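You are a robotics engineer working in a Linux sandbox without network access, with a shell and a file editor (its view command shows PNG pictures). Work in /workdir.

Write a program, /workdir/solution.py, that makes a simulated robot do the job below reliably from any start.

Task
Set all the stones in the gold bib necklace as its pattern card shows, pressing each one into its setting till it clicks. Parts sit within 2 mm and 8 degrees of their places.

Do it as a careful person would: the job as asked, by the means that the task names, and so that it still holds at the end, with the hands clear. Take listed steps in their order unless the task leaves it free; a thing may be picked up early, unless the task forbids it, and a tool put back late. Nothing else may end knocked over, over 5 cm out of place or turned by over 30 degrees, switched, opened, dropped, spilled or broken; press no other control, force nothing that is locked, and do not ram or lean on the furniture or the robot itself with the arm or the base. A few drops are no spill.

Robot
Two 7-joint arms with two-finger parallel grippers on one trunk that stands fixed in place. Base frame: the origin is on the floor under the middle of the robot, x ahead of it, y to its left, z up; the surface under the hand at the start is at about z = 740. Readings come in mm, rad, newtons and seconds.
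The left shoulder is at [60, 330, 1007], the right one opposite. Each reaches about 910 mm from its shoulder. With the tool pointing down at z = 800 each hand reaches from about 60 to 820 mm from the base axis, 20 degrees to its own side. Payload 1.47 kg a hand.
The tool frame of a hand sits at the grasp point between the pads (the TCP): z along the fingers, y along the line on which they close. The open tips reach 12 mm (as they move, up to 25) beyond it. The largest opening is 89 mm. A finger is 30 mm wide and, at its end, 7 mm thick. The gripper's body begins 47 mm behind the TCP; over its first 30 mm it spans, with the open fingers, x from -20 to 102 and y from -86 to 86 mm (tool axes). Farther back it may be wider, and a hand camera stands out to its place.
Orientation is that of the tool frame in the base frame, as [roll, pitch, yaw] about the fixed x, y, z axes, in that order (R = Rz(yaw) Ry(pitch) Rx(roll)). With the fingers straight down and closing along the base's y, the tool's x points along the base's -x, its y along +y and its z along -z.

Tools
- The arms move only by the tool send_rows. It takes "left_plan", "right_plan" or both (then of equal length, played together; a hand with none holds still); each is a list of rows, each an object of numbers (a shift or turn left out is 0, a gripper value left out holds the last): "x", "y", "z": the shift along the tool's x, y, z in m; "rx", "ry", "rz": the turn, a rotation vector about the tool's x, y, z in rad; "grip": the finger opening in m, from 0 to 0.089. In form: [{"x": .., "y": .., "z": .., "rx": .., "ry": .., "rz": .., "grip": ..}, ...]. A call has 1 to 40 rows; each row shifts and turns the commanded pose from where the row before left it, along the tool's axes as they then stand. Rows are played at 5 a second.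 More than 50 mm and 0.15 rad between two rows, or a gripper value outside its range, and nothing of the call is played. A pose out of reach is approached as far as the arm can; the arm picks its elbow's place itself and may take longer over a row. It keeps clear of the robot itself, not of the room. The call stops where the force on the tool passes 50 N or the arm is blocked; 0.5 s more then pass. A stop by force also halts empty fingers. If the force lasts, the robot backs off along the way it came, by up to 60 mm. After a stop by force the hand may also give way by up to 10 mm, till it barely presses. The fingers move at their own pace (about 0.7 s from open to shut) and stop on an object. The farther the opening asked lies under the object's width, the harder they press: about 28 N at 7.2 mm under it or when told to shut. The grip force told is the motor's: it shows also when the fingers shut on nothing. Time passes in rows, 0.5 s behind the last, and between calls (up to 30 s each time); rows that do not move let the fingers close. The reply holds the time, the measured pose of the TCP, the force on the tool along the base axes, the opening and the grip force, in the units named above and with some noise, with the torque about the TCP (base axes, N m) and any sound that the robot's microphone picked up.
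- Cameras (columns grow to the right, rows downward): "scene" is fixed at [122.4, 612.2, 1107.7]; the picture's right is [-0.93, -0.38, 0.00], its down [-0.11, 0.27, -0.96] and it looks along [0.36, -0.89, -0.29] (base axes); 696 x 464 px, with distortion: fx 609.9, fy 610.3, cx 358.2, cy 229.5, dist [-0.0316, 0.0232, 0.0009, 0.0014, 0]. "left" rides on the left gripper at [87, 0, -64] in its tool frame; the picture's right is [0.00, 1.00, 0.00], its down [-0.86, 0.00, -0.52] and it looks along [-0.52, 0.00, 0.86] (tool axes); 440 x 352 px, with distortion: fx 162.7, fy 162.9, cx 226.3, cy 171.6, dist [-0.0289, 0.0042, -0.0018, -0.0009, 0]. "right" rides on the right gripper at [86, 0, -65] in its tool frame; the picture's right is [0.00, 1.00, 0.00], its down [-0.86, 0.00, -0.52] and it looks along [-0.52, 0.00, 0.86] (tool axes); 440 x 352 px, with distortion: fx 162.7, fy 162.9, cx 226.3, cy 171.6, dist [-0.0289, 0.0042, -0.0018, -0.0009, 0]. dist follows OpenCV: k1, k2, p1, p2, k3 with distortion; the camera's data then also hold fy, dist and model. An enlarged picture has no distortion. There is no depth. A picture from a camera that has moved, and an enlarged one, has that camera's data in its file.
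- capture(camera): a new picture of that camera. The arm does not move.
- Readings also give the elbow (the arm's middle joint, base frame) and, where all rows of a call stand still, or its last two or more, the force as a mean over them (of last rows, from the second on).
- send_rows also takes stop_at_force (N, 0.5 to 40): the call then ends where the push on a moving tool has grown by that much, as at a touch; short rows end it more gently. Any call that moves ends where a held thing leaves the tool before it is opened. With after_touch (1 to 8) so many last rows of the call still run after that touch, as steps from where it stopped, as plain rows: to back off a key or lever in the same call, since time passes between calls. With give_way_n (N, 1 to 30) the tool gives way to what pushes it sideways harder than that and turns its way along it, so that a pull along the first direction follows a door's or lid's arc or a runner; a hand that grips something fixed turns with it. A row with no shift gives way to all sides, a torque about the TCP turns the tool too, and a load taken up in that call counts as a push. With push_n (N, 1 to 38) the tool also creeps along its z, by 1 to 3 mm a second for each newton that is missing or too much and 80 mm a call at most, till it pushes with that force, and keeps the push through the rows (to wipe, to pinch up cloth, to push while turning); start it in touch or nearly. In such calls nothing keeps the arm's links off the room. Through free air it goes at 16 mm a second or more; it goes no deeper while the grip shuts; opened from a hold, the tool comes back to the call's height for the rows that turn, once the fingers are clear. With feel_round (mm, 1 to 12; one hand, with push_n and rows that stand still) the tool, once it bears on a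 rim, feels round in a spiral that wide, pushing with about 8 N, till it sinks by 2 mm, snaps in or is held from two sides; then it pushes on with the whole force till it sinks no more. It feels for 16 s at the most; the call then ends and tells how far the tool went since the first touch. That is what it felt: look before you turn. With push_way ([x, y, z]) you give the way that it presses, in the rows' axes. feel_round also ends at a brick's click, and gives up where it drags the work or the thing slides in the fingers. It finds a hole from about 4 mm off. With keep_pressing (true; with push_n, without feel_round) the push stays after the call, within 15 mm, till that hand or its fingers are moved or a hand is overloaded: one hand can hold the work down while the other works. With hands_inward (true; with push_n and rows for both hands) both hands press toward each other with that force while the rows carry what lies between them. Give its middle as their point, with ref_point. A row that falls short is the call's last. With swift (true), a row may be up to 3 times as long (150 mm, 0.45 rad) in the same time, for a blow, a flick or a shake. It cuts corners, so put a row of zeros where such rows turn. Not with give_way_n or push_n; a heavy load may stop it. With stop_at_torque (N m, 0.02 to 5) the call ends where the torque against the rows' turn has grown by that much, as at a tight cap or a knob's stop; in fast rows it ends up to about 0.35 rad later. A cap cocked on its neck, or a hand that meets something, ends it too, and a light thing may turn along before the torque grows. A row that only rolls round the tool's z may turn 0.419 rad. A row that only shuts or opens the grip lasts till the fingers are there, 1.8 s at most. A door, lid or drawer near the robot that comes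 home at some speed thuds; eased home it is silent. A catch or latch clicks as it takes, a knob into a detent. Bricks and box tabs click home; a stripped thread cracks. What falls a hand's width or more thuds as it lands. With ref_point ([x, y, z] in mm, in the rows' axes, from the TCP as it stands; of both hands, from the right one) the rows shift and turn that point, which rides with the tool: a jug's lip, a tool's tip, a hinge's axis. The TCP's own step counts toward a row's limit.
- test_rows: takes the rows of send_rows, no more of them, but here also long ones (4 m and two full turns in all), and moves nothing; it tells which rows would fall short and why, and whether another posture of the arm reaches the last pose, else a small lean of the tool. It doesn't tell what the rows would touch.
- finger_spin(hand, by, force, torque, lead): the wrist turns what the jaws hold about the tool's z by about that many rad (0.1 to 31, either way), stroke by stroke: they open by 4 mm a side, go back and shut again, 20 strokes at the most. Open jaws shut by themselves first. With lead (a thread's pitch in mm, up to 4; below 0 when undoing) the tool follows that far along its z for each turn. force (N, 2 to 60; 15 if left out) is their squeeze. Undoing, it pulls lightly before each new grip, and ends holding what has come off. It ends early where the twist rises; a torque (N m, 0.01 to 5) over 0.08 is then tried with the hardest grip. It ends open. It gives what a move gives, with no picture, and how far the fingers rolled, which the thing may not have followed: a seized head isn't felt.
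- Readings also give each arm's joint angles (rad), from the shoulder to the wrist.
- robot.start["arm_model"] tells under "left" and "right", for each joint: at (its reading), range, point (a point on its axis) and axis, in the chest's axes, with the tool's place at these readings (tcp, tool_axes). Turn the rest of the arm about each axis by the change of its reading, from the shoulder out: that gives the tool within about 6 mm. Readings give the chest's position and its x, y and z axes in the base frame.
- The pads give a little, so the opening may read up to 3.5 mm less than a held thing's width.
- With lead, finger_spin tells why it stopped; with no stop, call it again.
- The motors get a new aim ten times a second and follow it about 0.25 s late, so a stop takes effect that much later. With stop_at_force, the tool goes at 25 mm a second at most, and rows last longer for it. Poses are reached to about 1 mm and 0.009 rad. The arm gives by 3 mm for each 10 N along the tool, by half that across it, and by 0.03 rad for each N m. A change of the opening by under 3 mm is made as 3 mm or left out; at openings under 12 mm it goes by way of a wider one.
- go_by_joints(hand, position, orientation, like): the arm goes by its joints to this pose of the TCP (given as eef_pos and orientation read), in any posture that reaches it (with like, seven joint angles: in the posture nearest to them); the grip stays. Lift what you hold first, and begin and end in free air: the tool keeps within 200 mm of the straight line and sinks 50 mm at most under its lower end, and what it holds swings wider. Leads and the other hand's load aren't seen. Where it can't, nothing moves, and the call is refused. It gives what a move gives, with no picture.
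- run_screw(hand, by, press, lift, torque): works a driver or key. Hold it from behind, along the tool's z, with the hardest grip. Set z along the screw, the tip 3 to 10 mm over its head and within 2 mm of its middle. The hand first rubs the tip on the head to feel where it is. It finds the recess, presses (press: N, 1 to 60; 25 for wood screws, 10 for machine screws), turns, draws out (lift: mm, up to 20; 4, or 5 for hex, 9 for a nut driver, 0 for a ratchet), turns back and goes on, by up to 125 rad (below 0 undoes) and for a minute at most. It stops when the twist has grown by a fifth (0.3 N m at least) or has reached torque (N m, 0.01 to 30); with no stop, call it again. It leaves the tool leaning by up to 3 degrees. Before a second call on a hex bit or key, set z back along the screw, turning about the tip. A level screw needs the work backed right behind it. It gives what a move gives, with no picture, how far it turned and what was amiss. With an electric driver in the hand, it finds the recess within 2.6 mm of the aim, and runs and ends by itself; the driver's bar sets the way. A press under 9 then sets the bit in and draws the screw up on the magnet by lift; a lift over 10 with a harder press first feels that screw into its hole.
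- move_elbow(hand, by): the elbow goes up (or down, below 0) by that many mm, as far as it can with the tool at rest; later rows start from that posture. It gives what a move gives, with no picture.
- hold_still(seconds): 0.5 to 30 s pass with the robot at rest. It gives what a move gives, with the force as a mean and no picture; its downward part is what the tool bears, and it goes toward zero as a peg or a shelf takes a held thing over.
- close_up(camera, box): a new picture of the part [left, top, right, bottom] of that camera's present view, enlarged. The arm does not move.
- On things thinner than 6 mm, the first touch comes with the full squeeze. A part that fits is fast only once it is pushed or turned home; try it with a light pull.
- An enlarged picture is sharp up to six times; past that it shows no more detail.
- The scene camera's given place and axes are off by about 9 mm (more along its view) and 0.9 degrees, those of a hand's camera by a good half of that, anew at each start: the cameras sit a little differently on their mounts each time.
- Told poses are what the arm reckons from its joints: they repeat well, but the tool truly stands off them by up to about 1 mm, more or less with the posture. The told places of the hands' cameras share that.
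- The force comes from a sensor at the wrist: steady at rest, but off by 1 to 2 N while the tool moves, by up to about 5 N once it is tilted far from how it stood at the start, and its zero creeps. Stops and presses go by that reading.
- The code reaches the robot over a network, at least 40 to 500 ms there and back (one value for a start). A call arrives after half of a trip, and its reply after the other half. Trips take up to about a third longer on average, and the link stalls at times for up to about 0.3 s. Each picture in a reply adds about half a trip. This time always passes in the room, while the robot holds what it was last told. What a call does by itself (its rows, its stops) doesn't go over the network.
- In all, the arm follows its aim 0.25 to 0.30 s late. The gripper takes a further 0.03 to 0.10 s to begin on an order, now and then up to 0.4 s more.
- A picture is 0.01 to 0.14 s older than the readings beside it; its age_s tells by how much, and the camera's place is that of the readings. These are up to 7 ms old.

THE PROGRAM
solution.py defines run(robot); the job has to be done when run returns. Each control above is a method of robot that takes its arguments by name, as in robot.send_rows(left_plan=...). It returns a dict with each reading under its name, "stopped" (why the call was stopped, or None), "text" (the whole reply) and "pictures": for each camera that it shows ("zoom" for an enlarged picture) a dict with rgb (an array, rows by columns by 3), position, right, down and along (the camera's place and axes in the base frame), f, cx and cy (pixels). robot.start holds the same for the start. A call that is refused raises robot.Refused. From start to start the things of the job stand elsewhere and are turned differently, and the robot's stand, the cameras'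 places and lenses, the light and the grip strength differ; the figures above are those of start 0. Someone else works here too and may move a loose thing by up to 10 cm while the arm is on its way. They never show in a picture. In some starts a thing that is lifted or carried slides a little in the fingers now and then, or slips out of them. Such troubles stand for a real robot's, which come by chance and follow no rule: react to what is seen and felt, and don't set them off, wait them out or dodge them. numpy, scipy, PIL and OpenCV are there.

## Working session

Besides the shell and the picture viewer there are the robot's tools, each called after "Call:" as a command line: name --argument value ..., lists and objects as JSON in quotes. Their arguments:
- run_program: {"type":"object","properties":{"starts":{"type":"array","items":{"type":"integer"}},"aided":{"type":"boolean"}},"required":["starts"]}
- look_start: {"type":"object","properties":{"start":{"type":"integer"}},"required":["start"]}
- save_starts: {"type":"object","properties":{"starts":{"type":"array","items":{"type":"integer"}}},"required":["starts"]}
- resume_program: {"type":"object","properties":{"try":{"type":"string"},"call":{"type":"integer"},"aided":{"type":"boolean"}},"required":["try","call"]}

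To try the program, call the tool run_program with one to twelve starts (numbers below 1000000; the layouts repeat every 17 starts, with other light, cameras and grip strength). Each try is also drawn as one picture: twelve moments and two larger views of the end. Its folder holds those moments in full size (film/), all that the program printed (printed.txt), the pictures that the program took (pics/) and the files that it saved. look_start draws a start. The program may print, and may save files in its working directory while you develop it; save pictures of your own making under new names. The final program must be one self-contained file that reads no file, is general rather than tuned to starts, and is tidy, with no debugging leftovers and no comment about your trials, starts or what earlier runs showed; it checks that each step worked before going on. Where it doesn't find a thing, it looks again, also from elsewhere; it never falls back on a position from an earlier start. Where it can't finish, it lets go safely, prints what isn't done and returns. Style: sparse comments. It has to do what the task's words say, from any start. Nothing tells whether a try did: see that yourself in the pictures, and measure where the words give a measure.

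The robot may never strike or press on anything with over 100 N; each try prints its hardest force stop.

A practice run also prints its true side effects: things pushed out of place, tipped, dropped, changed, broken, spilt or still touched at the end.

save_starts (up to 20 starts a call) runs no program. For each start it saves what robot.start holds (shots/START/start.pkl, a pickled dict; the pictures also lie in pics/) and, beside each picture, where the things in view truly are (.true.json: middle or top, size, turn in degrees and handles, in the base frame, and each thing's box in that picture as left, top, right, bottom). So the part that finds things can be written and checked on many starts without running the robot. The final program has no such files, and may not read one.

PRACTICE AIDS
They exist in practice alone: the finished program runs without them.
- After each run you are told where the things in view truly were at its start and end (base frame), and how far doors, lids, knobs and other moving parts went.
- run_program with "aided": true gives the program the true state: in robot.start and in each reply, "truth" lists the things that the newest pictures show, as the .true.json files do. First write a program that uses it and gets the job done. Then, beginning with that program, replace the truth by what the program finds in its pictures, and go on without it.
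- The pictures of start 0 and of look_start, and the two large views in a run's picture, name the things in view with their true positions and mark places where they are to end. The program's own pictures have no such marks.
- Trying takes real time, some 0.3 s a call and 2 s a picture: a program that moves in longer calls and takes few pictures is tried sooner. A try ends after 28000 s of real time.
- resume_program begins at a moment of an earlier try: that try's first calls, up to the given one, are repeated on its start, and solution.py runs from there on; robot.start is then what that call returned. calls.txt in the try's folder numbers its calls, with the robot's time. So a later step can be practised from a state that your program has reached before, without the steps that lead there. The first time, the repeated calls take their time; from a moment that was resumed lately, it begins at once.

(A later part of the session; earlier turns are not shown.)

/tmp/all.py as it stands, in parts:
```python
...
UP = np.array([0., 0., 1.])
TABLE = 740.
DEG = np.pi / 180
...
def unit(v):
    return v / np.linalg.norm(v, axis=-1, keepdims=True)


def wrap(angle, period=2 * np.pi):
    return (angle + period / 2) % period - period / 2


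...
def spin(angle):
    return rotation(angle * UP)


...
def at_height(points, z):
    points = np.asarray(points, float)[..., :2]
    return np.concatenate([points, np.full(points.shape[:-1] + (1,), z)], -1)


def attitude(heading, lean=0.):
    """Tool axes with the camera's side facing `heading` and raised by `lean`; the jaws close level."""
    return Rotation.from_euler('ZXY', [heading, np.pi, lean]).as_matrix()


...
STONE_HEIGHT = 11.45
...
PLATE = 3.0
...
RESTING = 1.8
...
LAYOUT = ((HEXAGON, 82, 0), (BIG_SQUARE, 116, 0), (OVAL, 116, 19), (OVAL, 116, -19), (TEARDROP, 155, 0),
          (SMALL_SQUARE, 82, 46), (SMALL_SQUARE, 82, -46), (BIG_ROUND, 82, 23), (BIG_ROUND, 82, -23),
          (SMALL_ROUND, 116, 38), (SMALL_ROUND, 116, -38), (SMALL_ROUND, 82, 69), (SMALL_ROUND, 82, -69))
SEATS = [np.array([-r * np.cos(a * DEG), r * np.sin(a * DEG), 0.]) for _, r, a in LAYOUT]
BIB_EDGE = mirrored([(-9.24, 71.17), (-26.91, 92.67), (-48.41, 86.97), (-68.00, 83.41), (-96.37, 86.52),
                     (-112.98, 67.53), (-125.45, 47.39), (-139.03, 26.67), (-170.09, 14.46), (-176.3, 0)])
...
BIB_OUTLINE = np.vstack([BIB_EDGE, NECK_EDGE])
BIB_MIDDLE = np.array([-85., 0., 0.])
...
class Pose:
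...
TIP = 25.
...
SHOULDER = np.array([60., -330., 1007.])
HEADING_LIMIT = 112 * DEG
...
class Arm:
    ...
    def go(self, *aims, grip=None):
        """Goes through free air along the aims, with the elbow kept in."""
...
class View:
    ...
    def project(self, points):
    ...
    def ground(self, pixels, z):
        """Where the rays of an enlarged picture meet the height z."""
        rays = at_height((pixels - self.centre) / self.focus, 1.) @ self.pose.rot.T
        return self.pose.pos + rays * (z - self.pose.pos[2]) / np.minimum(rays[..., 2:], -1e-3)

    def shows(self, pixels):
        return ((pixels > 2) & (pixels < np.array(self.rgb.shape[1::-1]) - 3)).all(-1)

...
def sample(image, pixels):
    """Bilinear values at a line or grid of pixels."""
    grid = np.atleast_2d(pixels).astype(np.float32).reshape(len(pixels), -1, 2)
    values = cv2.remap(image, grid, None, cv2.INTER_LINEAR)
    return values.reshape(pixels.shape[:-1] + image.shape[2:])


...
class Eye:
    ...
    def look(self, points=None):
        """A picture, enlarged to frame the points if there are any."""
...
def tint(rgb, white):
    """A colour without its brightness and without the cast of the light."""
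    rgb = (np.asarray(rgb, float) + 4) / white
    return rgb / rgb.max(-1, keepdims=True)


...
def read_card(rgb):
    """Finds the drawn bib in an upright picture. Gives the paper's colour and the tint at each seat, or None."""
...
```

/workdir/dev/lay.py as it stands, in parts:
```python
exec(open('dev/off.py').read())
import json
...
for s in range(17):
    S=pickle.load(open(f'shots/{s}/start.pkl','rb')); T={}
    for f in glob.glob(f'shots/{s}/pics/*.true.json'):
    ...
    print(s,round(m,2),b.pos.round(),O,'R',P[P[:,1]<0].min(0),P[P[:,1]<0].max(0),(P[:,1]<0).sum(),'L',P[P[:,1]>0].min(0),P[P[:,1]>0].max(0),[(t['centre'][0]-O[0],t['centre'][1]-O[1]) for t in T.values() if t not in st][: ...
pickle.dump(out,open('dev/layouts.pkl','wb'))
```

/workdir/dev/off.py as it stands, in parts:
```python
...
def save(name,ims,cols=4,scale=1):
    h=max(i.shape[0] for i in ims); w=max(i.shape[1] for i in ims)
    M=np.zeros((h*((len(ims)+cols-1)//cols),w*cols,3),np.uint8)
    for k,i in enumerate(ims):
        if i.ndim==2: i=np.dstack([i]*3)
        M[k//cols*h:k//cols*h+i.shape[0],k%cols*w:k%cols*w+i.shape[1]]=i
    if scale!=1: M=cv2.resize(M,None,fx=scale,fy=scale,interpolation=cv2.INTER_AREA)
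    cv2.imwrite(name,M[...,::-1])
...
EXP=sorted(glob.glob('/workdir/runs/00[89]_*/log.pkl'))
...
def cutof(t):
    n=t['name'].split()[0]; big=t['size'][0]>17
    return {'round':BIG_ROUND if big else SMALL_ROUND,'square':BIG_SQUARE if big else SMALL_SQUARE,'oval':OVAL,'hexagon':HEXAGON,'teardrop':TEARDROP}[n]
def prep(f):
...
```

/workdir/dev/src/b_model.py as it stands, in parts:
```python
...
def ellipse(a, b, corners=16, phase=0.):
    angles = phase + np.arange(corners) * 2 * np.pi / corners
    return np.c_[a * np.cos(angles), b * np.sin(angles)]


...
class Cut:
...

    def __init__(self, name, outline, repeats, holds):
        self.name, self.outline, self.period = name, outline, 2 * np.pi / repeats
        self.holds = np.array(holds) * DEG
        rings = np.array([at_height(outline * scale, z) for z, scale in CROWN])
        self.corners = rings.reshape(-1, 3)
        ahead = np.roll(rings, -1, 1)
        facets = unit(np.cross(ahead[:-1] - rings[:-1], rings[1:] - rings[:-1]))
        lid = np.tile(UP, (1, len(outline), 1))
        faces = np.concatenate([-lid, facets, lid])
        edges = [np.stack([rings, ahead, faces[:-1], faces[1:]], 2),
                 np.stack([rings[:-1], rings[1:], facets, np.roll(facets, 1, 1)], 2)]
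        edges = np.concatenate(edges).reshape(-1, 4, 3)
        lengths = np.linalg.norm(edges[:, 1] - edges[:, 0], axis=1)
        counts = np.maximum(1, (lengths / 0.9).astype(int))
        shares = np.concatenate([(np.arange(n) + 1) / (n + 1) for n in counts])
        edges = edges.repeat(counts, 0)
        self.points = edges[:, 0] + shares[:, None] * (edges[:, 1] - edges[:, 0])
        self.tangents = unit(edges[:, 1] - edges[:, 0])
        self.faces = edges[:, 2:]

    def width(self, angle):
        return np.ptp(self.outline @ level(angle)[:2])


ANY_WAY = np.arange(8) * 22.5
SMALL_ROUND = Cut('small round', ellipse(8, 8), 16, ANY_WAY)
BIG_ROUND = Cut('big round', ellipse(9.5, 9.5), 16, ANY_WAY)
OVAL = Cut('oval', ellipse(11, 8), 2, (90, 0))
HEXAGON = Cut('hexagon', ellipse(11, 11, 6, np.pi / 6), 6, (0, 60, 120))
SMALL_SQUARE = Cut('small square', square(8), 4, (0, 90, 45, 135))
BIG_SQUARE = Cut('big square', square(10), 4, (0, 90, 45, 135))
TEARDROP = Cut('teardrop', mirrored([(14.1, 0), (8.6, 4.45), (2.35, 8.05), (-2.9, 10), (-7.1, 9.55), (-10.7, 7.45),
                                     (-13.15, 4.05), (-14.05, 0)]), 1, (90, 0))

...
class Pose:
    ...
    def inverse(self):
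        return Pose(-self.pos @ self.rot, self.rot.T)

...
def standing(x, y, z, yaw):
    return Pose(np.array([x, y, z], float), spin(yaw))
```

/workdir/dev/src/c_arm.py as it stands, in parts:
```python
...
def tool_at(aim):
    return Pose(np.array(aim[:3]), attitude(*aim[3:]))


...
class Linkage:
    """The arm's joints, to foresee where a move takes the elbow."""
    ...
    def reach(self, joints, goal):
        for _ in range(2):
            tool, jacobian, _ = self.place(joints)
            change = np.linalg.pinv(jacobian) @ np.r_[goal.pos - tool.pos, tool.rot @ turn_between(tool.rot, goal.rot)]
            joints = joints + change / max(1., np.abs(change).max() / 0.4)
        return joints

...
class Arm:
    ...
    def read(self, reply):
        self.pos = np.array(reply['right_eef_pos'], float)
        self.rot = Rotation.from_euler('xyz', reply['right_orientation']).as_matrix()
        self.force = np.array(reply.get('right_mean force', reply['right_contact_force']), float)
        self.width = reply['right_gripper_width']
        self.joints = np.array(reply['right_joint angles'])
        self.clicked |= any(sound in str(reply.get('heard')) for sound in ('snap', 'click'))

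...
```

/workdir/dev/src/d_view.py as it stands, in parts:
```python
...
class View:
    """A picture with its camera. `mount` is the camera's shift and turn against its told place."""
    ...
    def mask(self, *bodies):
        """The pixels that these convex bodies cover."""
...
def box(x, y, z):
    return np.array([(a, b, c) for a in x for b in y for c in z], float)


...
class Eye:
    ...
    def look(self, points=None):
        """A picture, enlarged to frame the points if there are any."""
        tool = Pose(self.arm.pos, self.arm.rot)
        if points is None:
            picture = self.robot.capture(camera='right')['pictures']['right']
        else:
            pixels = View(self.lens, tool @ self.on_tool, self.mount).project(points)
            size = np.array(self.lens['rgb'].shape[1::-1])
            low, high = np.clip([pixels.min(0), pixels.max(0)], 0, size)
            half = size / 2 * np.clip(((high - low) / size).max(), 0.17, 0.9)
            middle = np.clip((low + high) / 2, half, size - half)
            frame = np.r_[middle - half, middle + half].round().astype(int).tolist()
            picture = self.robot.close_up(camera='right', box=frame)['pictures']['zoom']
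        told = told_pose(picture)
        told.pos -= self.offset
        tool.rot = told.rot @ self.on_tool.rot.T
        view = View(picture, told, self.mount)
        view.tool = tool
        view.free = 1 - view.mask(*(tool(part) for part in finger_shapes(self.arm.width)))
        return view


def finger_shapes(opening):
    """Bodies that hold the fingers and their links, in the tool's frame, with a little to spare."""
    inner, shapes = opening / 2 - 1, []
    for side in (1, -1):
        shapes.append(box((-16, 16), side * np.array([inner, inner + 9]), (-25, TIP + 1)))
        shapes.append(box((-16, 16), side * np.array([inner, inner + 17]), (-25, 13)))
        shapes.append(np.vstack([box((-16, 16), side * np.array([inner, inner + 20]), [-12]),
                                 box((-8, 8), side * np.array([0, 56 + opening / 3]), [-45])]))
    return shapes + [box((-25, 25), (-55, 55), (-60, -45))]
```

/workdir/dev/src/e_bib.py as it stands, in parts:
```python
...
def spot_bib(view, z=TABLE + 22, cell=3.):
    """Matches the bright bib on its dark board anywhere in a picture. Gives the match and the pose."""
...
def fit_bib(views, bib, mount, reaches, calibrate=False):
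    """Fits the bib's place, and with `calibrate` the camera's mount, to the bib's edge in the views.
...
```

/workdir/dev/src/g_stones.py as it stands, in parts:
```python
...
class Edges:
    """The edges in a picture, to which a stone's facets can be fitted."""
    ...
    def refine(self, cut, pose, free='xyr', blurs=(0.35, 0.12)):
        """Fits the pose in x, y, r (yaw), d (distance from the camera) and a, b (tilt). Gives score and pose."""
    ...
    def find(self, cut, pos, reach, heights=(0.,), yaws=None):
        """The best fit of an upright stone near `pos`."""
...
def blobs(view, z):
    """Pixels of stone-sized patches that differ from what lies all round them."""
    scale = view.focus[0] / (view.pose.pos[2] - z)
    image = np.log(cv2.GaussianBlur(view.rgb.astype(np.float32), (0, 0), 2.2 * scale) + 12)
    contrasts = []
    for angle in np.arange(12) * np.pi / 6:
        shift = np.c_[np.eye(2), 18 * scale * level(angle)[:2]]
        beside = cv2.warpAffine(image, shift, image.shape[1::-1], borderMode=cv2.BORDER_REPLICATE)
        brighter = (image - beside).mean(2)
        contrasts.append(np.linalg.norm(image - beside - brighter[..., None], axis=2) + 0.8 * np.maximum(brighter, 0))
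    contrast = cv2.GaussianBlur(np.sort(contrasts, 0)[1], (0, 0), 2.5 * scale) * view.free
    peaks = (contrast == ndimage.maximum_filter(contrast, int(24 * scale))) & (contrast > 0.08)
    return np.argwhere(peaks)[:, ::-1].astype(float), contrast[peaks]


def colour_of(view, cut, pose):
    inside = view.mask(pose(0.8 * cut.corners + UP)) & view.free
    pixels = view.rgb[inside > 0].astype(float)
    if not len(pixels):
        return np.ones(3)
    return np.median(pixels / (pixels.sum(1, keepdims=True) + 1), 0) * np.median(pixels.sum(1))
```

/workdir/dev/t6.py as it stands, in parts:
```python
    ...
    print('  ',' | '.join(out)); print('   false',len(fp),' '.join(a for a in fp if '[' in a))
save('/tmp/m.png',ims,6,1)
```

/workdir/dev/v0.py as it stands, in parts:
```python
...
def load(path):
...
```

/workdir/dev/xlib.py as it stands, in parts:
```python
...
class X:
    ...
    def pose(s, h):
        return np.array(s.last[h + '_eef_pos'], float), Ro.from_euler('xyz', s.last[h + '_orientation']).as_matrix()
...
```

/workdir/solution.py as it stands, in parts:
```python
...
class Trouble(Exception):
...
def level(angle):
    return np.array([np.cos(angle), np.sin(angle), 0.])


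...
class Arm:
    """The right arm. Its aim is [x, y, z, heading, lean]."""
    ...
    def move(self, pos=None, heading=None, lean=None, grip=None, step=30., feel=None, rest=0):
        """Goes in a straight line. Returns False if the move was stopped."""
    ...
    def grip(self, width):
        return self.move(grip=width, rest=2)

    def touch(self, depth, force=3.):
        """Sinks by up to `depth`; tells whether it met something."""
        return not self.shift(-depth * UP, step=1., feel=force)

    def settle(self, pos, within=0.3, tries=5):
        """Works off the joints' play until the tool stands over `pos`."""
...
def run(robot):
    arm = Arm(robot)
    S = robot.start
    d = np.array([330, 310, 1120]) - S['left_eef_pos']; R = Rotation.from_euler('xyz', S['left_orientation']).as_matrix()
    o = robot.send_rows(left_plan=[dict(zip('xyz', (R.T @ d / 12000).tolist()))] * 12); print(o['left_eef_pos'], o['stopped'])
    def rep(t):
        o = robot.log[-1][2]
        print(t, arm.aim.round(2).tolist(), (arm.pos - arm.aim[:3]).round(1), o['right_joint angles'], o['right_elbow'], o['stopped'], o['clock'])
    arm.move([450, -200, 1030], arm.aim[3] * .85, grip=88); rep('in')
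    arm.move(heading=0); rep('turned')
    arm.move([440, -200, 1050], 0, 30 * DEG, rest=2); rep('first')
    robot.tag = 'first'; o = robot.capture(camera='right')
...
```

```bash
cd /workdir; python3 - <<'E'
p='/workdir/dev/src/d_view.py'; s=open(p).read()
s=s.replace("""        tool.rot = told.rot @ self.on_tool.rot.T
        view = View(picture, told, self.mount)
        view.tool = tool
        view.free = 1 - view.mask(*(tool(part) for part in finger_shapes(self.arm.width)))
        return view
""","""        view = View(picture, told, self.mount)
        view.tool, view.reading = told @ self.on_tool.inverse(), tool.pos
        view.free = 1 - view.mask(*(view.tool(part) for part in finger_shapes(self.arm.width)))
        return view

    def register(self, views):
        \"\"\"Makes the camera's told places agree with the readings of the tool.\"\"\"
        axes = np.vstack([np.c_[view.tool.rot, np.eye(3)] for view in views])
        gaps = np.concatenate([view.tool.pos - view.reading for view in views])
        own, common = np.linalg.lstsq(axes, gaps, rcond=0.02)[0].reshape(2, 3)
        self.on_tool.pos = self.on_tool.pos + own
        self.offset = self.offset + common
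        for view in views:
            view.told.pos -= common
""")
open(p,'w').write(s)
E
cat > dev/src/h_plan.py <<'E'

# ---------------------------------------------------------------- choosing grasps

CRUISE = TABLE + 73
LEANS = np.array([0, -10, 10, -15, 15, -20, 20, -25, 25]) * DEG


@dataclass
class Stone:
    cut: Cut
    pose: Pose
    colour: np.ndarray
    score: float


@dataclass
class Grasp:
    aim: np.ndarray
    width: float

    def above(self):
        return np.r_[self.aim[:2], max(CRUISE, self.aim[2] + 15), self.aim[3:]]


def hand_corners(opening):
    knuckle = 56 + 0.34 * opening
    return np.vstack([box((-16, 16), (-knuckle, knuckle), [-48]), box((-38, 38), (-52, 52), (-60, -150)),
                      box([-57], (-30, 30), (-78, -122)), box((75, 111), (-21, 21), (-60, -100)),
                      at_height(ellipse(53, 53, 8), -170.)])


class Room:
    """Where the hand may be: over the ground that the stones lie on, short of the card and within reach."""

    def __init__(self, bib, stones):
        self.bib = bib
        sides = sorted([stone.pose.pos[1] for stone in stones] + 2 * [bib.pos[1] - 150, bib.pos[1] + 150])
        self.right, self.left = sides[1] - 40, sides[-2] + 40

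    def spare(self, aim, opening):
        tool = tool_at(aim)
        corners = tool(hand_corners(opening))
        x, y, z = corners.T
        wrist = tool(-247 * UP)
        stretch = wrist - SHOULDER
        stretch -= 76 * unit(stretch - tool.rot[:, 2] * (stretch @ tool.rot[:, 2]))
        stretch = np.linalg.norm(stretch)
        return min(min(y.min(), tool(-205 * UP)[1] - 110) - min(self.right, aim[1] - 25),
                   max(self.left, aim[1] + 25) - y[z < TABLE + 140].max(initial=-np.inf),
                   (80 + 0.6 * (z - TABLE) - self.bib.inverse()(corners)[:, 0]).min(),
                   2 * (z.min() - TABLE - 40), 642 - stretch, stretch - 165)


def finger_gap(pos, heading, opening, outlines):
    """The gap between the fingertips round `pos` and the nearest of the outlines' points."""
    if not len(outlines):
        return np.inf
    local = np.abs((outlines - pos) @ spin(heading))
    return np.maximum(local[:, 0] - 16, local[:, 1] - opening / 2 - 7.5).min()


def outlines_of(placed):
    return np.vstack([np.zeros((0, 3))] + [pose(cut.points[cut.points[:, 2] < 0.1]) for cut, pose in placed])


def grasps(stone, leans):
    """Each way to hold a stone with the fingertips just clear of the ground, and how much it is disliked."""
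    for rank, hold in enumerate(stone.cut.holds):
        for side in (1, -1):
            heading = wrap(stone.pose.yaw + hold + side * np.pi / 2)
            if abs(heading) > HEADING_LIMIT:
                continue
            for lean in leans:
                rise = 1.3 + 7 * np.sin(abs(lean)) if lean else 3.
                pos = stone.pose.pos + rise * UP - attitude(heading, lean) @ [-8 * np.sign(lean), 0, TIP]
                yield Grasp(np.r_[pos, heading, lean], stone.cut.width(hold)), 4. * (rank >= stone.cut.sure)


def choose_grasp(stone, others, room, now, seat=None, neighbours=()):
    """The best grasp for a stone; with `seat`, an upright one that also leaves room to put it there."""
    around, beside = outlines_of(others), outlines_of(neighbours)
    options = []
    for grasp, cost in grasps(stone, LEANS if seat is None else [0.]):
        heading, lean = grasp.aim[3:]
        cost += 25 * abs(lean) + abs(heading - now[3]) + 2 * max(0, -room.spare(grasp.aim, grasp.width + 8))
        cost += 6 * max(0, 2 - finger_gap(stone.pose.pos, heading, grasp.width + 8, around))
        if seat is not None:
            heading += wrap(seat.yaw - stone.pose.yaw, stone.cut.period)
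            cost += 3 * abs(heading) + 50 * max(0, abs(heading) - HEADING_LIMIT)
            cost += 6 * max(0, 2.5 - finger_gap(seat.pos, heading, grasp.width + 4, beside))
        options.append((cost, grasp))
    return min(options, key=lambda option: option[0])[1]
E
python3 - <<'E'
p='/workdir/dev/src/b_model.py'; s=open(p).read()
s=s.replace('''    def __init__(self, name, outline, repeats, holds):
        self.name, self.outline, self.period = name, outline, 2 * np.pi / repeats
        self.holds = np.array(holds) * DEG
''','''    def __init__(self, name, outline, repeats, holds, poor_holds=()):
        self.name, self.outline, self.period = name, outline, 2 * np.pi / repeats
        self.holds, self.sure = np.r_[holds, poor_holds] * DEG, len(holds)
''')
s=s.replace("ANY_WAY = np.arange(8) * 22.5","ANY_WAY = np.arange(0.5, 8) * 22.5")
s=s.replace("2, (90, 0))","2, [90], [0])").replace("(0, 90, 45, 135))","(0, 90), (45, 135))").replace("1, (90, 0))","1, [90], [0])")
open(p,'w').write(s)
E
cat > dev/t7.py <<'E'
exec(open('dev/off.py').read())
LAY=pickle.load(open('dev/layouts.pkl','rb')); rng=np.random.default_rng(0)
for s,(O,st,_) in LAY.items():
    S=pickle.load(open(f'shots/{s}/start.pkl','rb')); K=Linkage(S); bib=standing(*O,763,0)
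    stones=[Stone(cutof(t),standing(*t['centre'][:2],744,rng.uniform(-13,13)*DEG),0,0) for t in st]
    room=Room(bib,stones); out=[]
    for a in stones:
        g=choose_grasp(a,[(b.cut,b.pose) for b in stones if b is not a],room,np.zeros(5))
        out.append(f"{a.cut.name.split()[-1][:2]}{a.pose.pos[1]-O[1]:+.0f}:{g.aim[3]/DEG:.0f}/{g.aim[4]/DEG:.0f}/{room.spare(g.aim,g.width+8):.0f}")
    print(s,O,' '.join(sorted(out,key=lambda o:int(o[2:6]))))
E
python3 dev/t7.py
```

```text
0 [ 520 -175] ov-245:98/-25/4 sq-238:98/-20/0 he-230:78/-20/8 ro-203:59/-15/9 ro-195:66/-10/2 te-188:94/-10/12 ro-181:-28/10/2 ro+166:-2/0/29 ro+168:-1/0/27 sq+170:-6/0/23 ov+216:-103/-15/2 sq+220:-79/-20/9 ro+222:-78/-20/6
1 [ 720 -175] ov-215:91/-20/0 sq-214:94/-20/1 he-212:82/-20/2 ro-167:54/-10/3 ro-165:59/-10/7 te-164:78/-10/11 ro-162:44/-10/4 sq+159:6/0/23 ro+159:6/0/24 ro+159:8/0/24 ov+209:-81/-15/-1 ro+209:-89/-15/1 sq+209:-86/-15/2
2 [ 720 -175] he-221:95/-25/4 sq-219:90/-20/1 ov-217:95/-20/3 ro-171:62/-10/6 te-169:103/-10/11 ro-167:44/-10/4 ro-165:-43/10/6 sq+160:13/0/23 ro+160:8/0/23 ro+161:0/0/25 ro+210:-78/-20/9 sq+210:-95/-15/1 ov+211:-86/-15/1
3 [ 620 -275] ov-211:86/-20/-1 sq-209:99/-20/0 he-207:85/-20/3 ro-163:66/-10/5 ro-161:64/-10/7 te-159:86/-10/12 ro-157:-41/10/3 ro+165:4/0/35 ro+170:8/0/28 sq+175:2/0/24 ov+215:-88/-10/3 sq+225:-101/-20/9 ro+230:-76/-20/2
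4 [ 720 -175] he-209:86/-20/1 ov-209:89/-20/1 sq-209:79/-20/-0 ro-160:-41/10/-0 te-159:100/-10/12 ro-159:45/-10/3 ro-159:58/-10/7 ro+157:6/0/35 ro+162:-4/0/29 sq+167:-11/0/23 ov+207:-99/-10/-0 sq+217:-98/-15/0 ro+222:-81/-20/5
5 [ 720 -175] ov-226:80/-25/4 sq-223:88/-20/1 he-221:101/-20/2 ro-179:67/-10/4 ro-176:59/-10/5 te-173:94/-10/12 ro-171:-35/10/1 sq+176:-8/0/22 ro+179:-8/0/19 ro+183:2/0/18 ro+222:-89/-15/7 sq+225:-90/-15/4 ov+233:-94/-20/4
6 [ 720 -275] ov-233:91/-25/4 sq-227:80/-20/0 he-222:97/-20/6 ro-189:99/-10/-0 ro-183:62/-10/2 te-178:102/-10/10 ro-172:40/-10/6 ro+171:-0/0/30 ro+173:-4/0/26 sq+175:-1/0/24 ov+221:-90/-15/8 sq+225:-79/-20/9 ro+227:-73/-20/5
7 [ 720 -275] he-219:99/-25/4 sq-217:83/-20/1 ov-216:102/-20/1 ro-169:44/-10/0 te-167:102/-10/11 ro-166:42/-10/2 ro-164:-44/10/5 sq+169:-13/0/23 ro+171:2/0/22 ro+173:-0/0/22 ro+217:-93/-15/4 sq+219:-91/-15/4 ov+223:-77/-20/4
8 [ 620 -175] ov-228:78/-25/4 sq-218:97/-20/1 he-209:89/-20/10 ro-188:59/-15/5 ro-178:79/-10/1 te-169:84/-10/11 ro-160:-24/10/1 ro+163:-5/0/25 ro+163:-0/0/27 sq+164:1/0/24 ov+213:-79/-15/-0 sq+214:-103/-20/8 ro+215:-96/-15/0
9 [ 670 -225] he-234:79/-25/4 sq-231:83/-20/1 ov-228:88/-20/4 ro-184:50/-10/2 te-181:79/-10/11 ro-179:-44/10/4 ro-176:-32/10/2 sq+160:9/0/23 ro+161:1/0/24 ro+161:6/0/24 ro+209:-85/-15/3 sq+210:-80/-15/-1 ov+211:-94/-15/1
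10 [ 670 -175] he-253:98/-25/4 sq-249:91/-20/1 ov-245:84/-20/5 ro-203:60/-10/4 te-199:92/-10/12 ro-195:-31/10/1 ro-191:-25/10/2 sq+167:1/0/24 ro+171:9/0/19 ro+175:-2/0/17 ro+213:-89/-15/8 sq+217:-93/-15/2 ov+225:-88/-20/5
11 [ 670 -175] ov-241:98/-25/4 sq-237:94/-20/1 he-232:101/-20/5 ro-196:110/-10/-0 ro-192:73/-10/6 te-187:81/-10/12 ro-182:44/-10/7 ro+169:-6/0/27 ro+170:9/0/24 sq+171:-2/0/24 ov+219:-102/-15/0 sq+221:-101/-20/9 ro+222:-82/-15/-1
12 [ 720 -175] ov-222:87/-25/4 sq-215:84/-20/1 he-208:99/-20/7 ro-179:56/-15/9 ro-172:66/-10/2 te-166:102/-10/10 ro-159:-44/10/8 sq+166:-10/0/23 ro+171:9/0/18 ro+176:-1/0/16 ro+211:-94/-20/5 sq+216:-95/-15/1 ov+226:-101/-25/4
13 [ 670 -225] ov-257:82/-20/0 sq-257:96/-20/1 he-256:103/-20/0 te-207:90/-10/12 ro-207:42/-10/1 ro-207:43/-10/2 ro-206:38/-10/1 ro+155:5/0/38 ro+162:-1/0/31 sq+169:-4/0/23 ov+204:-95/-10/6 sq+218:-79/-20/9 ro+225:-89/-20/7
14 [ 670 -275] ov-227:87/-25/4 sq-215:91/-20/1 he-204:96/-20/12 ro-189:58/-15/-0 ro-178:46/-15/4 te-167:81/-10/10 ro-155:-32/10/7 ro+162:1/0/28 ro+163:-1/0/26 sq+164:4/0/23 ov+212:-99/-15/2 sq+214:-89/-15/4 ro+215:-87/-15/1
15 [ 520 -175] ov-227:92/-25/4 sq-222:93/-20/1 he-217:37/-25/-11 ro-183:93/-10/1 ro-178:68/-10/4 te-173:92/-10/11 ro-167:38/-10/5 sq+170:-13/0/23 ro+171:7/0/23 ro+173:0/0/23 ro+219:-87/-15/3 sq+220:-88/-15/3 ov+223:-78/-20/5
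16 [ 770 -225] he-257:82/-20/0 ov-257:79/-20/-0 sq-257:101/-20/-0 te-207:90/-10/12 ro-207:-44/10/2 ro-207:54/-10/6 ro-207:41/-10/1 sq+181:6/0/7 ro+183:-5/0/22 ro+185:-0/0/22 ro+230:21/25/-16 sq+231:-91/-15/3 ov+235:-93/-20/9
```

```bash
cd /workdir; cat > /tmp/a.py <<'E'
exec(open('dev/off.py').read())
V,T,bib=prep(EXP[1])
ims=[]
for v in [v for v in V if v.tag=='cal' and not v.zoom][::4]:
    g=np.moveaxis(np.mgrid[110:-230:-.5,150:-150:-.5],0,-1); im=sample(v.rgb,v.project(bib(at_height(g,-3.)))).copy()
    for k in range(-200,101,20): cv2.line(im,(0,(110-k)*2),(12,(110-k)*2),(255,0,0)); cv2.putText(im,str(k),(14,(110-k)*2+4),0,.35,(255,255,0))
    for k in range(-140,141,20): cv2.line(im,((150-k)*2,668),((150-k)*2,680),(255,0,0)); cv2.putText(im,str(k),((150-k)*2-12,664),0,.35,(255,255,0))
    ims.append(im)
save('/tmp/m.png',ims,2)
E
python3 /tmp/a.py
```

```text
(no output)
```

View /tmp/m.png

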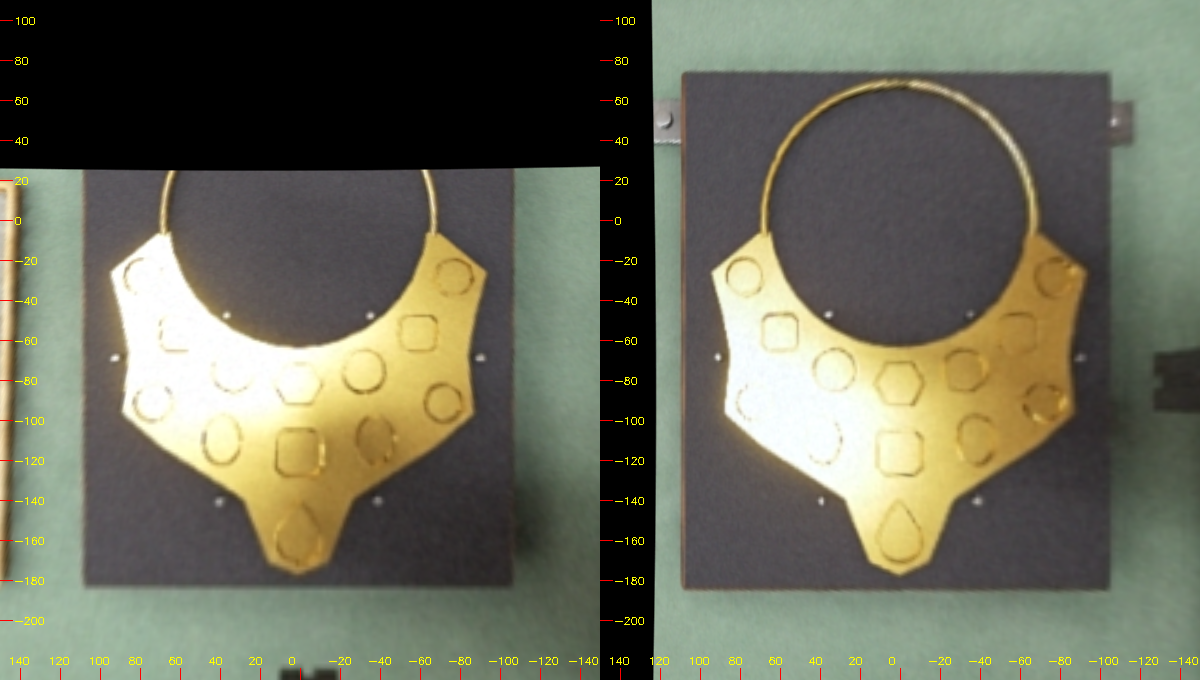

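```bash
cd /workdir; cat > dev/src/i_job.py <<'E'

# ---------------------------------------------------------------- the job

BOARD = np.array([[-184., -107.], [74., 107.]])
RELAY = np.array([-15., 0., -PLATE])
SURVEY_TILES = [(u, v) for u, vs in ((-215, (-235, 255)), (-25, (-235, 255, 10)), (-215, [10]), (165, (-235, 255, 10)))
                for v in vs]
note = lambda *a, **k: None


class Job:
    def __init__(self, robot):
        self.robot = robot
        self.arm = Arm(robot)
        self.eye = Eye(robot, self.arm)
        self.bib = self.room = self.white = self.tints = None
        self.todo = list(range(len(LAYOUT)))
        self.loose = {}
        self.shunned = []

    def seat(self, index):
        return self.bib @ Pose(SEATS[index] + RESTING * UP, np.eye(3))

    def set_stones(self):
        return [(LAYOUT[i][0], self.seat(i)) for i in range(len(LAYOUT)) if i not in self.todo]

    def ground_under(self, pos):
        local = self.bib.inverse()(pos)[:2]
        if cv2.pointPolygonTest(BIB_OUTLINE.astype(np.float32), tuple(local), False) > 0:
            return self.bib.pos[2] + RESTING
        if (local > BOARD[0]).all() and (local < BOARD[1]).all():
            return self.bib.pos[2] - PLATE
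        return TABLE + 4

    def travel(self, aim, grip=None, then=()):
        """Goes to an aim above the work. Larger turns are made over the bib."""
        now = self.arm.aim
        height = max(CRUISE, now[2])
        way = [np.r_[now[:2], height, now[3:]]]
        if np.hypot(*(aim - now)[3:]) > 0.3:
            hub = at_height(self.bib(BIB_MIDDLE + [20, 0, 0]), max(CRUISE + 15, min(height, aim[2])))
            way += [np.r_[hub, now[3:]], np.r_[hub, now[3], 0], np.r_[hub, aim[3], 0], np.r_[hub, aim[3:]]]
        return self.arm.go(*way, aim, grip=grip)

    def over_bib(self, u, v, height, lean=0.):
        return np.r_[self.bib([u, v, height]), self.bib.yaw, lean]

    # -- getting to know the bench

    def park_left(self):
        start = self.robot.start
        axes = Rotation.from_euler('xyz', start['left_orientation']).as_matrix()
        shift = (np.array([330., 310., 1120.]) - start['left_eef_pos']) @ axes / 1000
        count = int(np.linalg.norm(shift) / 0.035) + 1
        self.robot.send_rows(left_plan=[dict(zip('xyz', (shift / count).tolist()))] * count)

    def find_bib(self):
        for pos in ((440, -200, 1050), (580, -200, 1050), (440, -80, 1050), (480, -310, 1050)):
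            self.arm.go(np.r_[pos, 0.85 * self.arm.aim[3], 0], np.r_[pos, 0, 0], np.r_[pos, 0, 30 * DEG], grip=88)
            view = self.eye.look()
            match, bib = spot_bib(view)
            note('bib', match, bib.pos)
            if match > 0.75:
                self.bib = standing(*bib.pos[:2], TABLE + 23, wrap(bib.yaw))
                if self.calibrate(view):
                    return
        raise Trouble('the necklace was not found')

    def look_at_bib(self, margin):
        return self.eye.look(self.bib(at_height(BIB_EDGE + margin * unit(BIB_EDGE - BIB_MIDDLE[:2]), 0.)))

    def calibrate(self, first_view):
        """Views of the bib from three sides give both its place and how the camera sits on the hand."""
        views = []
        for heading, height in ((0, 155), (0, 85), (-90, 85), (-90, 155), (90, 155), (90, 85)):
            heading = self.bib.yaw + heading * DEG
            pos = self.bib(BIB_MIDDLE + height * UP) - 45 * level(heading)
            self.arm.go(np.r_[pos, self.arm.aim[3], 0], np.r_[pos, heading, 0], grip=0)
            views.append(self.look_at_bib(20))
        self.eye.register(views + [first_view])
        bib, mount, agreeing = fit_bib(views, self.bib, self.eye.mount, (14, 8, 4, 2, 1, 1), calibrate=True)
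        note('calibrated', bib.pos, bib.yaw, mount, agreeing, self.eye.offset, self.eye.on_tool.pos)
        if agreeing > 120:
            self.bib, self.eye.mount = bib, mount
        return agreeing > 120

    def track_bib(self):
        """The bib has a little play between its pins."""
        bib, _, agreeing = fit_bib([self.look_at_bib(8)], self.bib, self.eye.mount, (3, 1.5, 1))
        note('track', bib(BIB_MIDDLE) - self.bib(BIB_MIDDLE), bib.yaw - self.bib.yaw, agreeing)
        if agreeing > 100:
            self.bib = bib

    def read_pattern(self):
        for u, v in ((15, 0), (-30, 70), (-30, -70), (-80, 0)):
            self.travel(self.over_bib(u, v, 357, 45 * DEG), grip=88)
            pattern = read_card(self.eye.look().rgb)
            if pattern:
                self.white, self.tints = pattern
                note('card', self.white, self.tints.round(2).tolist())
                return
        raise Trouble('the pattern card could not be read')

    def misfit(self, colour, index):
        """How badly a colour suits a seat, the more so if the card shows it on another stone of that cut."""
        gaps = np.linalg.norm(self.tints - colour, axis=1)
        return 2 * gaps[index] - min(gap for gap, (cut, *_) in zip(gaps, LAYOUT) if cut is LAYOUT[index][0])

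    def stones_in(self, view):
        edges, found = Edges(view), []
        smooth = cv2.blur(view.rgb, (7, 7))
        for pixel in blobs(view, TABLE + 12):
            z = self.ground_under(view.ground(pixel, self.bib.pos[2] + 5))
            pos = view.ground(pixel, z + 7) - 7 * UP
            if any(np.linalg.norm((pos - seat.pos)[:2]) < 9 for _, seat in self.set_stones()):
                continue
            colour = tint(smooth[int(pixel[1]), int(pixel[0])], self.white)
            for cut in {LAYOUT[i][0] for i in self.todo if self.misfit(colour, i) < 0.6}:
                score, pose = edges.find(cut, pos, 7)
                if score > 0.2 and view.shows(view.project(pose(cut.corners))).all():
                    score -= 0.15 * sum(np.linalg.norm((pose.pos - spot)[:2]) < 8 for spot in self.shunned)
                    found.append(Stone(cut, pose, tint(colour_of(view, cut, pose), self.white), score))
        return found

    def allot(self, found):
        """Gives each empty seat the likeliest of the stones found, none of them twice."""
        offers = [(stone.score - 0.3 * self.misfit(stone.colour, i), i, stone) for stone in found for i in self.todo
                  if stone.cut is LAYOUT[i][0] and self.misfit(stone.colour, i) < 0.5]
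        self.loose = {}
        for merit, index, stone in sorted(offers, key=lambda offer: -offer[0]):
            if merit > 0.1 and index not in self.loose and all(
                    np.linalg.norm((stone.pose.pos - other.pose.pos)[:2]) > 13 for other in self.loose.values()):
                self.loose[index] = stone

    def survey(self, wanted):
        """Looks the bench over, from more sides if need be, until the wanted seats have their stones."""
        found = []
        for u, v, height in ((-130, 0, 257), (-50, 90, 210), (-190, -70, 230)):
            self.travel(self.over_bib(u, v, height, 31 * DEG), grip=0)
            for count, (u, v) in enumerate(SURVEY_TILES, 1):
                found += self.stones_in(self.eye.look(self.bib(box((u - 116, u + 116), (v - 145, v + 145), [-15]))))
                self.allot(found)
                if count >= 4 and all(i in self.loose and self.loose[i].score > 0.33 for i in wanted):
                    break
            note('survey', count, {i: (s.pose.pos.round().tolist(), round(s.score, 2)) for i, s in self.loose.items()})
            if all(i in self.loose for i in wanted):
                return

    # -- handling a stone

    def inspect(self, index, pose, reach):
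        """A close look for a seat's stone near a pose. Gives the stone as seen, or None."""
        cut = LAYOUT[index][0]
        view = self.eye.look(pose.pos + box((-9 - reach, 9 + reach), (-9 - reach, 9 + reach), (0, 12)))
        score, seen = Edges(view).find(cut, pose.pos, reach)
        colour = tint(colour_of(view, cut, seen), self.white)
        note('inspect', index, score, seen.pos - pose.pos, wrap(seen.yaw - pose.yaw, cut.period) / DEG,
             self.misfit(colour, index), view=view, cut=cut, pose=seen)
        if score > 0.27 and self.misfit(colour, index) < 0.55:
            return Stone(cut, seen, colour, score)
        return None

    def plan(self, index, stone):
        others = self.set_stones() + [(other.cut, other.pose) for i, other in self.loose.items() if i != index]
        seat = self.seat(index) if stone.pose.pos[2] > TABLE + 15 else None
        return choose_grasp(stone, others, self.room, self.arm.aim, seat, self.set_stones())

    def approach(self, index):
        """Brings the open jaws over a seat's stone, as it lies now. Gives the grasp, or None."""
        grasp = self.plan(index, self.loose[index])
        for _ in range(3):
            self.travel(grasp.above(), grasp.width + 8)
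            stone = self.inspect(index, self.loose[index].pose, 12)
            if stone is None:
                self.shunned.append(self.loose[index].pose.pos)
                return None
            self.loose[index] = stone
            grasp = self.plan(index, stone)
            change = grasp.above() - self.arm.aim
            if np.linalg.norm(change[:3]) < 8 and np.hypot(*change[3:]) < 0.3:
                break
        return grasp if self.travel(grasp.above(), grasp.width + 8) else None

    def holding(self, grasp):
        return abs(self.arm.width - grasp.width) < 2.2

    def pick(self, stone, grasp):
        """Takes hold of a stone and lifts it. Gives its pose in the hand, or None."""
        arm = self.arm
        if arm.move(grasp.aim + [0, 0, 2, 0, 0], step=5., feel=5.):
            arm.settle(grasp.aim[:3], 0.4)
            if stone.pose.pos[2] > TABLE + 15:
                arm.shift((grasp.aim[2] - arm.pos[2]) * UP, step=1.)
            elif arm.touch(12):
                note('floor', arm.pos[2] - grasp.aim[2])
                arm.shift((1.5 if grasp.aim[4] else 3.) * UP)
        if arm.pos[2] < grasp.aim[2] + 4:
            arm.grip(grasp.width - 8)
        hold = Pose(arm.pos, arm.rot).inverse() @ stone.pose
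        note('picked', grasp.aim[3:] / DEG, arm.pos - grasp.aim[:3], arm.width - grasp.width, hold.pos)
        hold.pos[1] = 0
        if not self.holding(grasp):
            arm.grip(max(arm.width, grasp.width) + 6)
        lifted = arm.move(np.r_[arm.aim[:2], grasp.above()[2], arm.aim[3:]], step=12.)
        return hold if lifted and self.holding(grasp) else None

    def aim_for(self, hold, pos, heading):
        lean = self.arm.aim[4]
        return np.r_[pos - attitude(heading, lean) @ hold.pos, heading, lean]

    def carry(self, aim, grasp):
        return self.arm.go(np.r_[aim[:2], max(CRUISE, self.arm.aim[2]), aim[3:]]) and self.holding(grasp)

    def lower(self, aim, grasp):
        """Sinks till the stone bears on what is under `aim` and lets it go. Tells whether it was still held."""
        arm = self.arm
        if arm.move(aim + [0, 0, 4, 0, 0], step=5., feel=5.):
            arm.settle(aim[:3])
            arm.touch(10)
        held = self.holding(grasp)
        note('lowered', arm.pos - aim[:3], arm.force, held)
        arm.grip(grasp.width + 4)
        arm.move(np.r_[arm.aim[:2], CRUISE, arm.aim[3:]], step=12., rest=1)
        return held

    def relay(self, index, grasp, hold, heading):
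        """Stands the stone on the board inside the neck ring, where it can be taken upright."""
        others = [other.pose.pos for i, other in self.loose.items() if i != index]
        spots = [self.bib(RELAY + [u, v, 0]) for u, v in ((0, 0), (15, 22), (15, -22), (35, 0))]
        spot = max(spots, key=lambda spot: min([45.] + [np.linalg.norm(spot - other) for other in others]))
        aim = self.aim_for(hold, spot, heading)
        self.loose[index].pose = standing(*spot, (tool_at(aim) @ hold).yaw)
        return self.carry(aim, grasp) and self.lower(aim, grasp)

    def check_hold(self, cut, hold):
        """The stone's pose in the hand as the camera sees it, or None if it has slid."""
        view = self.eye.look(Pose(self.arm.pos, self.arm.rot)(hold.pos + box((-14, 14), (-14, 14), (-12, 0))))
        expected, edges = view.tool @ hold, Edges(view)
        score, seen = edges.find(cut, expected.pos, 4, yaws=expected.yaw + np.array([0, -5, 5]) * DEG)
        freer, loose = edges.refine(cut, seen, 'xyrdab')
        note('in hand', score, (seen.pos - expected.pos) @ view.tool.rot, wrap(seen.yaw - expected.yaw) / DEG,
             freer, loose.pos[2] - seen.pos[2], loose.tilt / DEG, view=view, cut=cut, pose=seen)
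        if score < 0.25 or np.linalg.norm(seen.pos - expected.pos) > 1.5 or freer > score + 0.08:
            return None
        return view.tool.inverse() @ seen

    def heading_for(self, index, hold):
        cut, now = LAYOUT[index][0], Pose(self.arm.pos, self.arm.rot) @ hold
        return self.arm.aim[3] + wrap(self.bib.yaw - now.yaw, cut.period)

    def place(self, index, grasp, hold):
        """Puts the held stone into its setting or, if it isn't held well for that, down for a new grasp."""
        heading = self.heading_for(index, hold)
        if grasp.aim[4]:
            return self.relay(index, grasp, hold, grasp.aim[3])
        if abs(heading) > HEADING_LIMIT or self.loose[index].pose.pos[2] < TABLE + 15:
            return self.relay(index, grasp, hold, np.clip(heading, -np.pi / 2, np.pi / 2))
        if not self.carry(self.aim_for(hold, self.seat(index).pos, heading), grasp):
            return False
        self.track_bib()
        seen = self.check_hold(LAYOUT[index][0], hold)
        if seen is None:
            return self.holding(grasp) and self.relay(index, grasp, hold, heading)
        self.loose[index].pose = self.seat(index)
        return self.lower(self.aim_for(seen, self.seat(index).pos, self.heading_for(index, seen)), grasp)

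    def in_setting(self, index):
        stone, seat = self.loose[index], self.seat(index)
        if np.linalg.norm(stone.pose.pos - seat.pos) > 3:
            return False
        stone = self.inspect(index, seat, 4)
        if stone is None:
            return False
        self.loose[index] = stone
        return (np.linalg.norm(stone.pose.pos - seat.pos) < 2
                and abs(wrap(stone.pose.yaw - seat.yaw, stone.cut.period)) < 12 * DEG)

    def press(self, index):
        """Presses the stone down with the shut fingertips till it clicks."""
        arm = self.arm
        top = self.seat(index).pos + (STONE_HEIGHT + TIP) * UP
        above = np.r_[top[:2], CRUISE, arm.aim[3], 0]
        arm.move(above, grip=0, rest=3)
        arm.clicked = False
        if arm.move(np.r_[top + 3 * UP, above[3:]], step=5., feel=5., rest=2):
            unloaded, start = arm.force, arm.aim
            arm.touch(8)
            note('top', arm.pos - top)
            for _ in range(16):
                load = arm.force - unloaded
                if arm.clicked or load[2] > 43 or not arm.shift(
                        np.r_[0.15 * load[:2], -min(3., (46 - load[2]) / 2.6)], rest=2):
                    break
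            note('pressed', index, arm.clicked, load, arm.pos - top, arm.aim[:3] - top)
            arm.move(start, step=6.)
        arm.move(above)
        return arm.clicked

    def set_stone(self, index):
        for _ in range(8):
            if index not in self.loose:
                self.survey([index])
            if index not in self.loose:
                return False
            grasp = self.approach(index)
            hold = self.pick(self.loose[index], grasp) if grasp else None
            if hold is None or not self.place(index, grasp, hold):
                del self.loose[index]
            elif self.in_setting(index) and self.press(index):
                del self.loose[index]
                self.todo.remove(index)
                return True
        return False

    def work(self):
        self.park_left()
        self.find_bib()
        self.read_pattern()
        self.survey(self.todo)
        self.room = Room(self.bib, self.loose.values())
        self.arm.linkage.elbow_limit = min(self.arm.linkage.elbow_limit, self.room.right + 135)
        for _ in range(2):
            for index in list(self.todo):
                self.set_stone(index)

    def withdraw(self):
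        self.arm.move(np.r_[self.arm.aim[:2], max(CRUISE, self.arm.aim[2]), self.arm.aim[3:]])
        if self.bib:
            self.travel(self.over_bib(-130, 0, 200, 31 * DEG))


def run(robot):
    job = Job(robot)
    try:
        job.work()
    except (Trouble, robot.Refused) as trouble:
        print('Stopped:', trouble)
    job.withdraw()
    for index in job.todo:
        print(f'Not set: the {LAYOUT[index][0].name} stone at {SEATS[index][:2].round()} on the bib')
    if not job.todo:
        print('All stones are set.')
E
python3 - <<'E'
p='/workdir/dev/src/g_stones.py'; s=open(p).read()
s=s.replace("return np.argwhere(peaks)[:, ::-1].astype(float), contrast[peaks]","return np.argwhere(peaks)[:, ::-1].astype(float)").replace("(contrast > 0.08)","(contrast > 0.11)")
open(p,'w').write(s)
E
cat > dev/logwrap.py <<'E'


import pickle as _pk, traceback as _tb, time as _tm
np.set_printoptions(suppress=True, precision=2, linewidth=250)
_NOTES = []
class _Log:
    def __init__(s, robot):
        s._r = robot; s.start = robot.start; s.Refused = robot.Refused; s.log = [('start:', {}, robot.start)]; s.tag = ''; s.clock = 0
    def __getattr__(s, name):
        def call(**kw):
            o = getattr(s._r, name)(**kw)
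            s.log.append((name + ':' + s.tag, kw, o)); s.clock = o.get('clock', s.clock)
            st = o.get('stopped')
            if st and "row's line" not in st: note('STOP', name, st[:200])
            if o.get('heard'): note('HEARD', o['heard'])
            if name == 'go_by_joints': note('swivel', np.array(o['right_joint angles']) - kw['like'], np.array(o['right_eef_pos']) - kw['position'], o['right_elbow'])
            return o
        return call
def note(*a, view=None, cut=None, pose=None):
    f = lambda x: f'{x:.3f}' if isinstance(x, float) else str(x)
    line = f'[{len(_R.log) - 1} {_R.clock:.0f}s] ' + ' '.join(f(x) for x in a)
    _NOTES.append(dict(call=len(_R.log) - 1, a=a, cut=cut and cut.name, pose=pose and (pose.pos, pose.rot), cam=view and (view.pose.pos, view.pose.rot, view.tool.pos, view.tool.rot)))
    open('notes.txt', 'a').write(line + '\n')
_run = run
def run(robot):
    global _R
    _R = r = _Log(robot)
    try:
        _run(r)
    except Exception:
        print(_tb.format_exc()[-1500:])
    finally:
        for n, kw, o in r.log:
            for p in o.get('pictures', {}).values():
                p['png'] = cv2.imencode('.png', p.pop('rgb'))[1]
        _pk.dump(r.log, open('log.pkl', 'wb')); _pk.dump(_NOTES, open('notes.pkl', 'wb'))
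        E = np.array([o['right_elbow'] for _, _, o in r.log if 'right_elbow' in o])
        print('calls', len(r.log), 'clock', r.clock, 'elbow y', E[:, 1].min(), E[:, 1].max(), 'cpu', round(_tm.process_time()))
E
cat > dev/build.sh <<'E'
#!/bin/bash
cd /workdir; cat dev/src/*.py $1 dev/logwrap.py > solution.py; python3 -c "import ast;ast.parse(open('solution.py').read())"; python3 -m pyflakes solution.py 2>/dev/null
E
chmod +x dev/build.sh
cat > dev/x1.py <<'E'

_set = Job.set_stone
def _few(self, index):
    if len(self.todo) <= 10: raise Trouble('enough')
    return _set(self, index)
Job.set_stone = _few
E
dev/build.sh dev/x1.py; wc -l solution.py
```

```text
1169 solution.py
```

Call:
run_program --starts '[33]'

```text
start 33: the program ran to its end; ended at 716 s after 605 calls; force stops 0; side effects: none; picture: runs/010_start33/film.png
truly, at the start (base frame, mm): teardrop stone middle [587.0, -432.0, 750.0], turned -90.0 degrees; square stone middle [711.0, -44.0, 750.0], turned -92.0 degrees; hexagon stone middle [536.0, -482.0, 750.0], turned -90.0 degrees; oval stone middle [613.0, 10.0, 750.0], turned -92.0 degrees; oval stone middle [636.0, -482.0, 750.0], turned -90.0 degrees; round stone middle [661.0, -42.0, 750.0], turned -92.0 degrees; round stone middle [687.0, -432.0, 750.0], turned -90.0 degrees; round stone middle [537.0, -432.0, 750.0], turned -90.0 degrees; round stone middle [763.0, 5.0, 750.0], turned -92.0 degrees; square stone middle [713.0, 6.0, 750.0], turned -92.0 degrees; square stone middle [586.0, -482.0, 750.0], turned -90.0 degrees; round stone middle [637.0, -432.0, 750.0], turned -90.0 degrees; round stone middle [611.0, -40.0, 750.0], turned -92.0 degrees; winding handle middle [604.0, 85.0, 778.0], turned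 -90.0 degrees; yarn peg middle [652.0, 85.0, 801.0], turned -90.0 degrees; yarn peg middle [700.0, 85.0, 801.0], turned -90.0 degrees
truly, at the end (base frame, mm): teardrop stone middle [587.0, -432.0, 750.0], turned -90.0 degrees; square stone middle [651.0, -222.0, 769.0], turned -91.0 degrees; hexagon stone middle [685.0, -223.0, 770.0], turned -92.0 degrees; oval stone middle [658.0, -185.0, 769.0], turned -91.0 degrees; oval stone middle [657.0, -260.0, 769.0], turned -91.0 degrees; round stone middle [662.0, -42.0, 750.0], turned -92.0 degrees; round stone middle [687.0, -432.0, 750.0], turned -90.0 degrees; round stone middle [537.0, -432.0, 750.0], turned -90.0 degrees; round stone middle [763.0, 5.0, 750.0], turned -92.0 degrees; square stone middle [713.0, 7.0, 750.0], turned -92.0 degrees; square stone middle [587.0, -482.0, 750.0], turned -90.0 degrees; round stone middle [637.0, -432.0, 750.0], turned -90.0 degrees; round stone middle [612.0, -40.0, 750.0], turned -92.0 degrees; bib necklace middle [714.0, -223.0, 763.0], turned -91.0 degrees; stone tray middle [688.0, -17.0, 744.0], turned -92.0 degrees; stone tray middle [612.0, -457.0, 744.0], turned -90.0 degrees
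Stopped: enough
Not set: the hexagon stone at [-82.   0.] on the bib
Not set: the teardrop stone at [-155.    0.] on the bib
Not set: the small square stone at [-57.  59.] on the bib
Not set: the small square stone at [-57. -59.] on the bib
Not set: the big round stone at [-75.  32.] on the bib
Not set: the big round stone at [-75. -32.] on the bib
Not set: the small round stone at [-91.  71.] on the bib
Not set: the small round stone at [-91. -71.] on the bib
Not set: the small round stone at [-29.  77.] on the bib
Not set: the small round stone at [-29. -77.] on the bib
calls 606 clock 716.1 elbow y -397.0 -189.9 cpu 34
```

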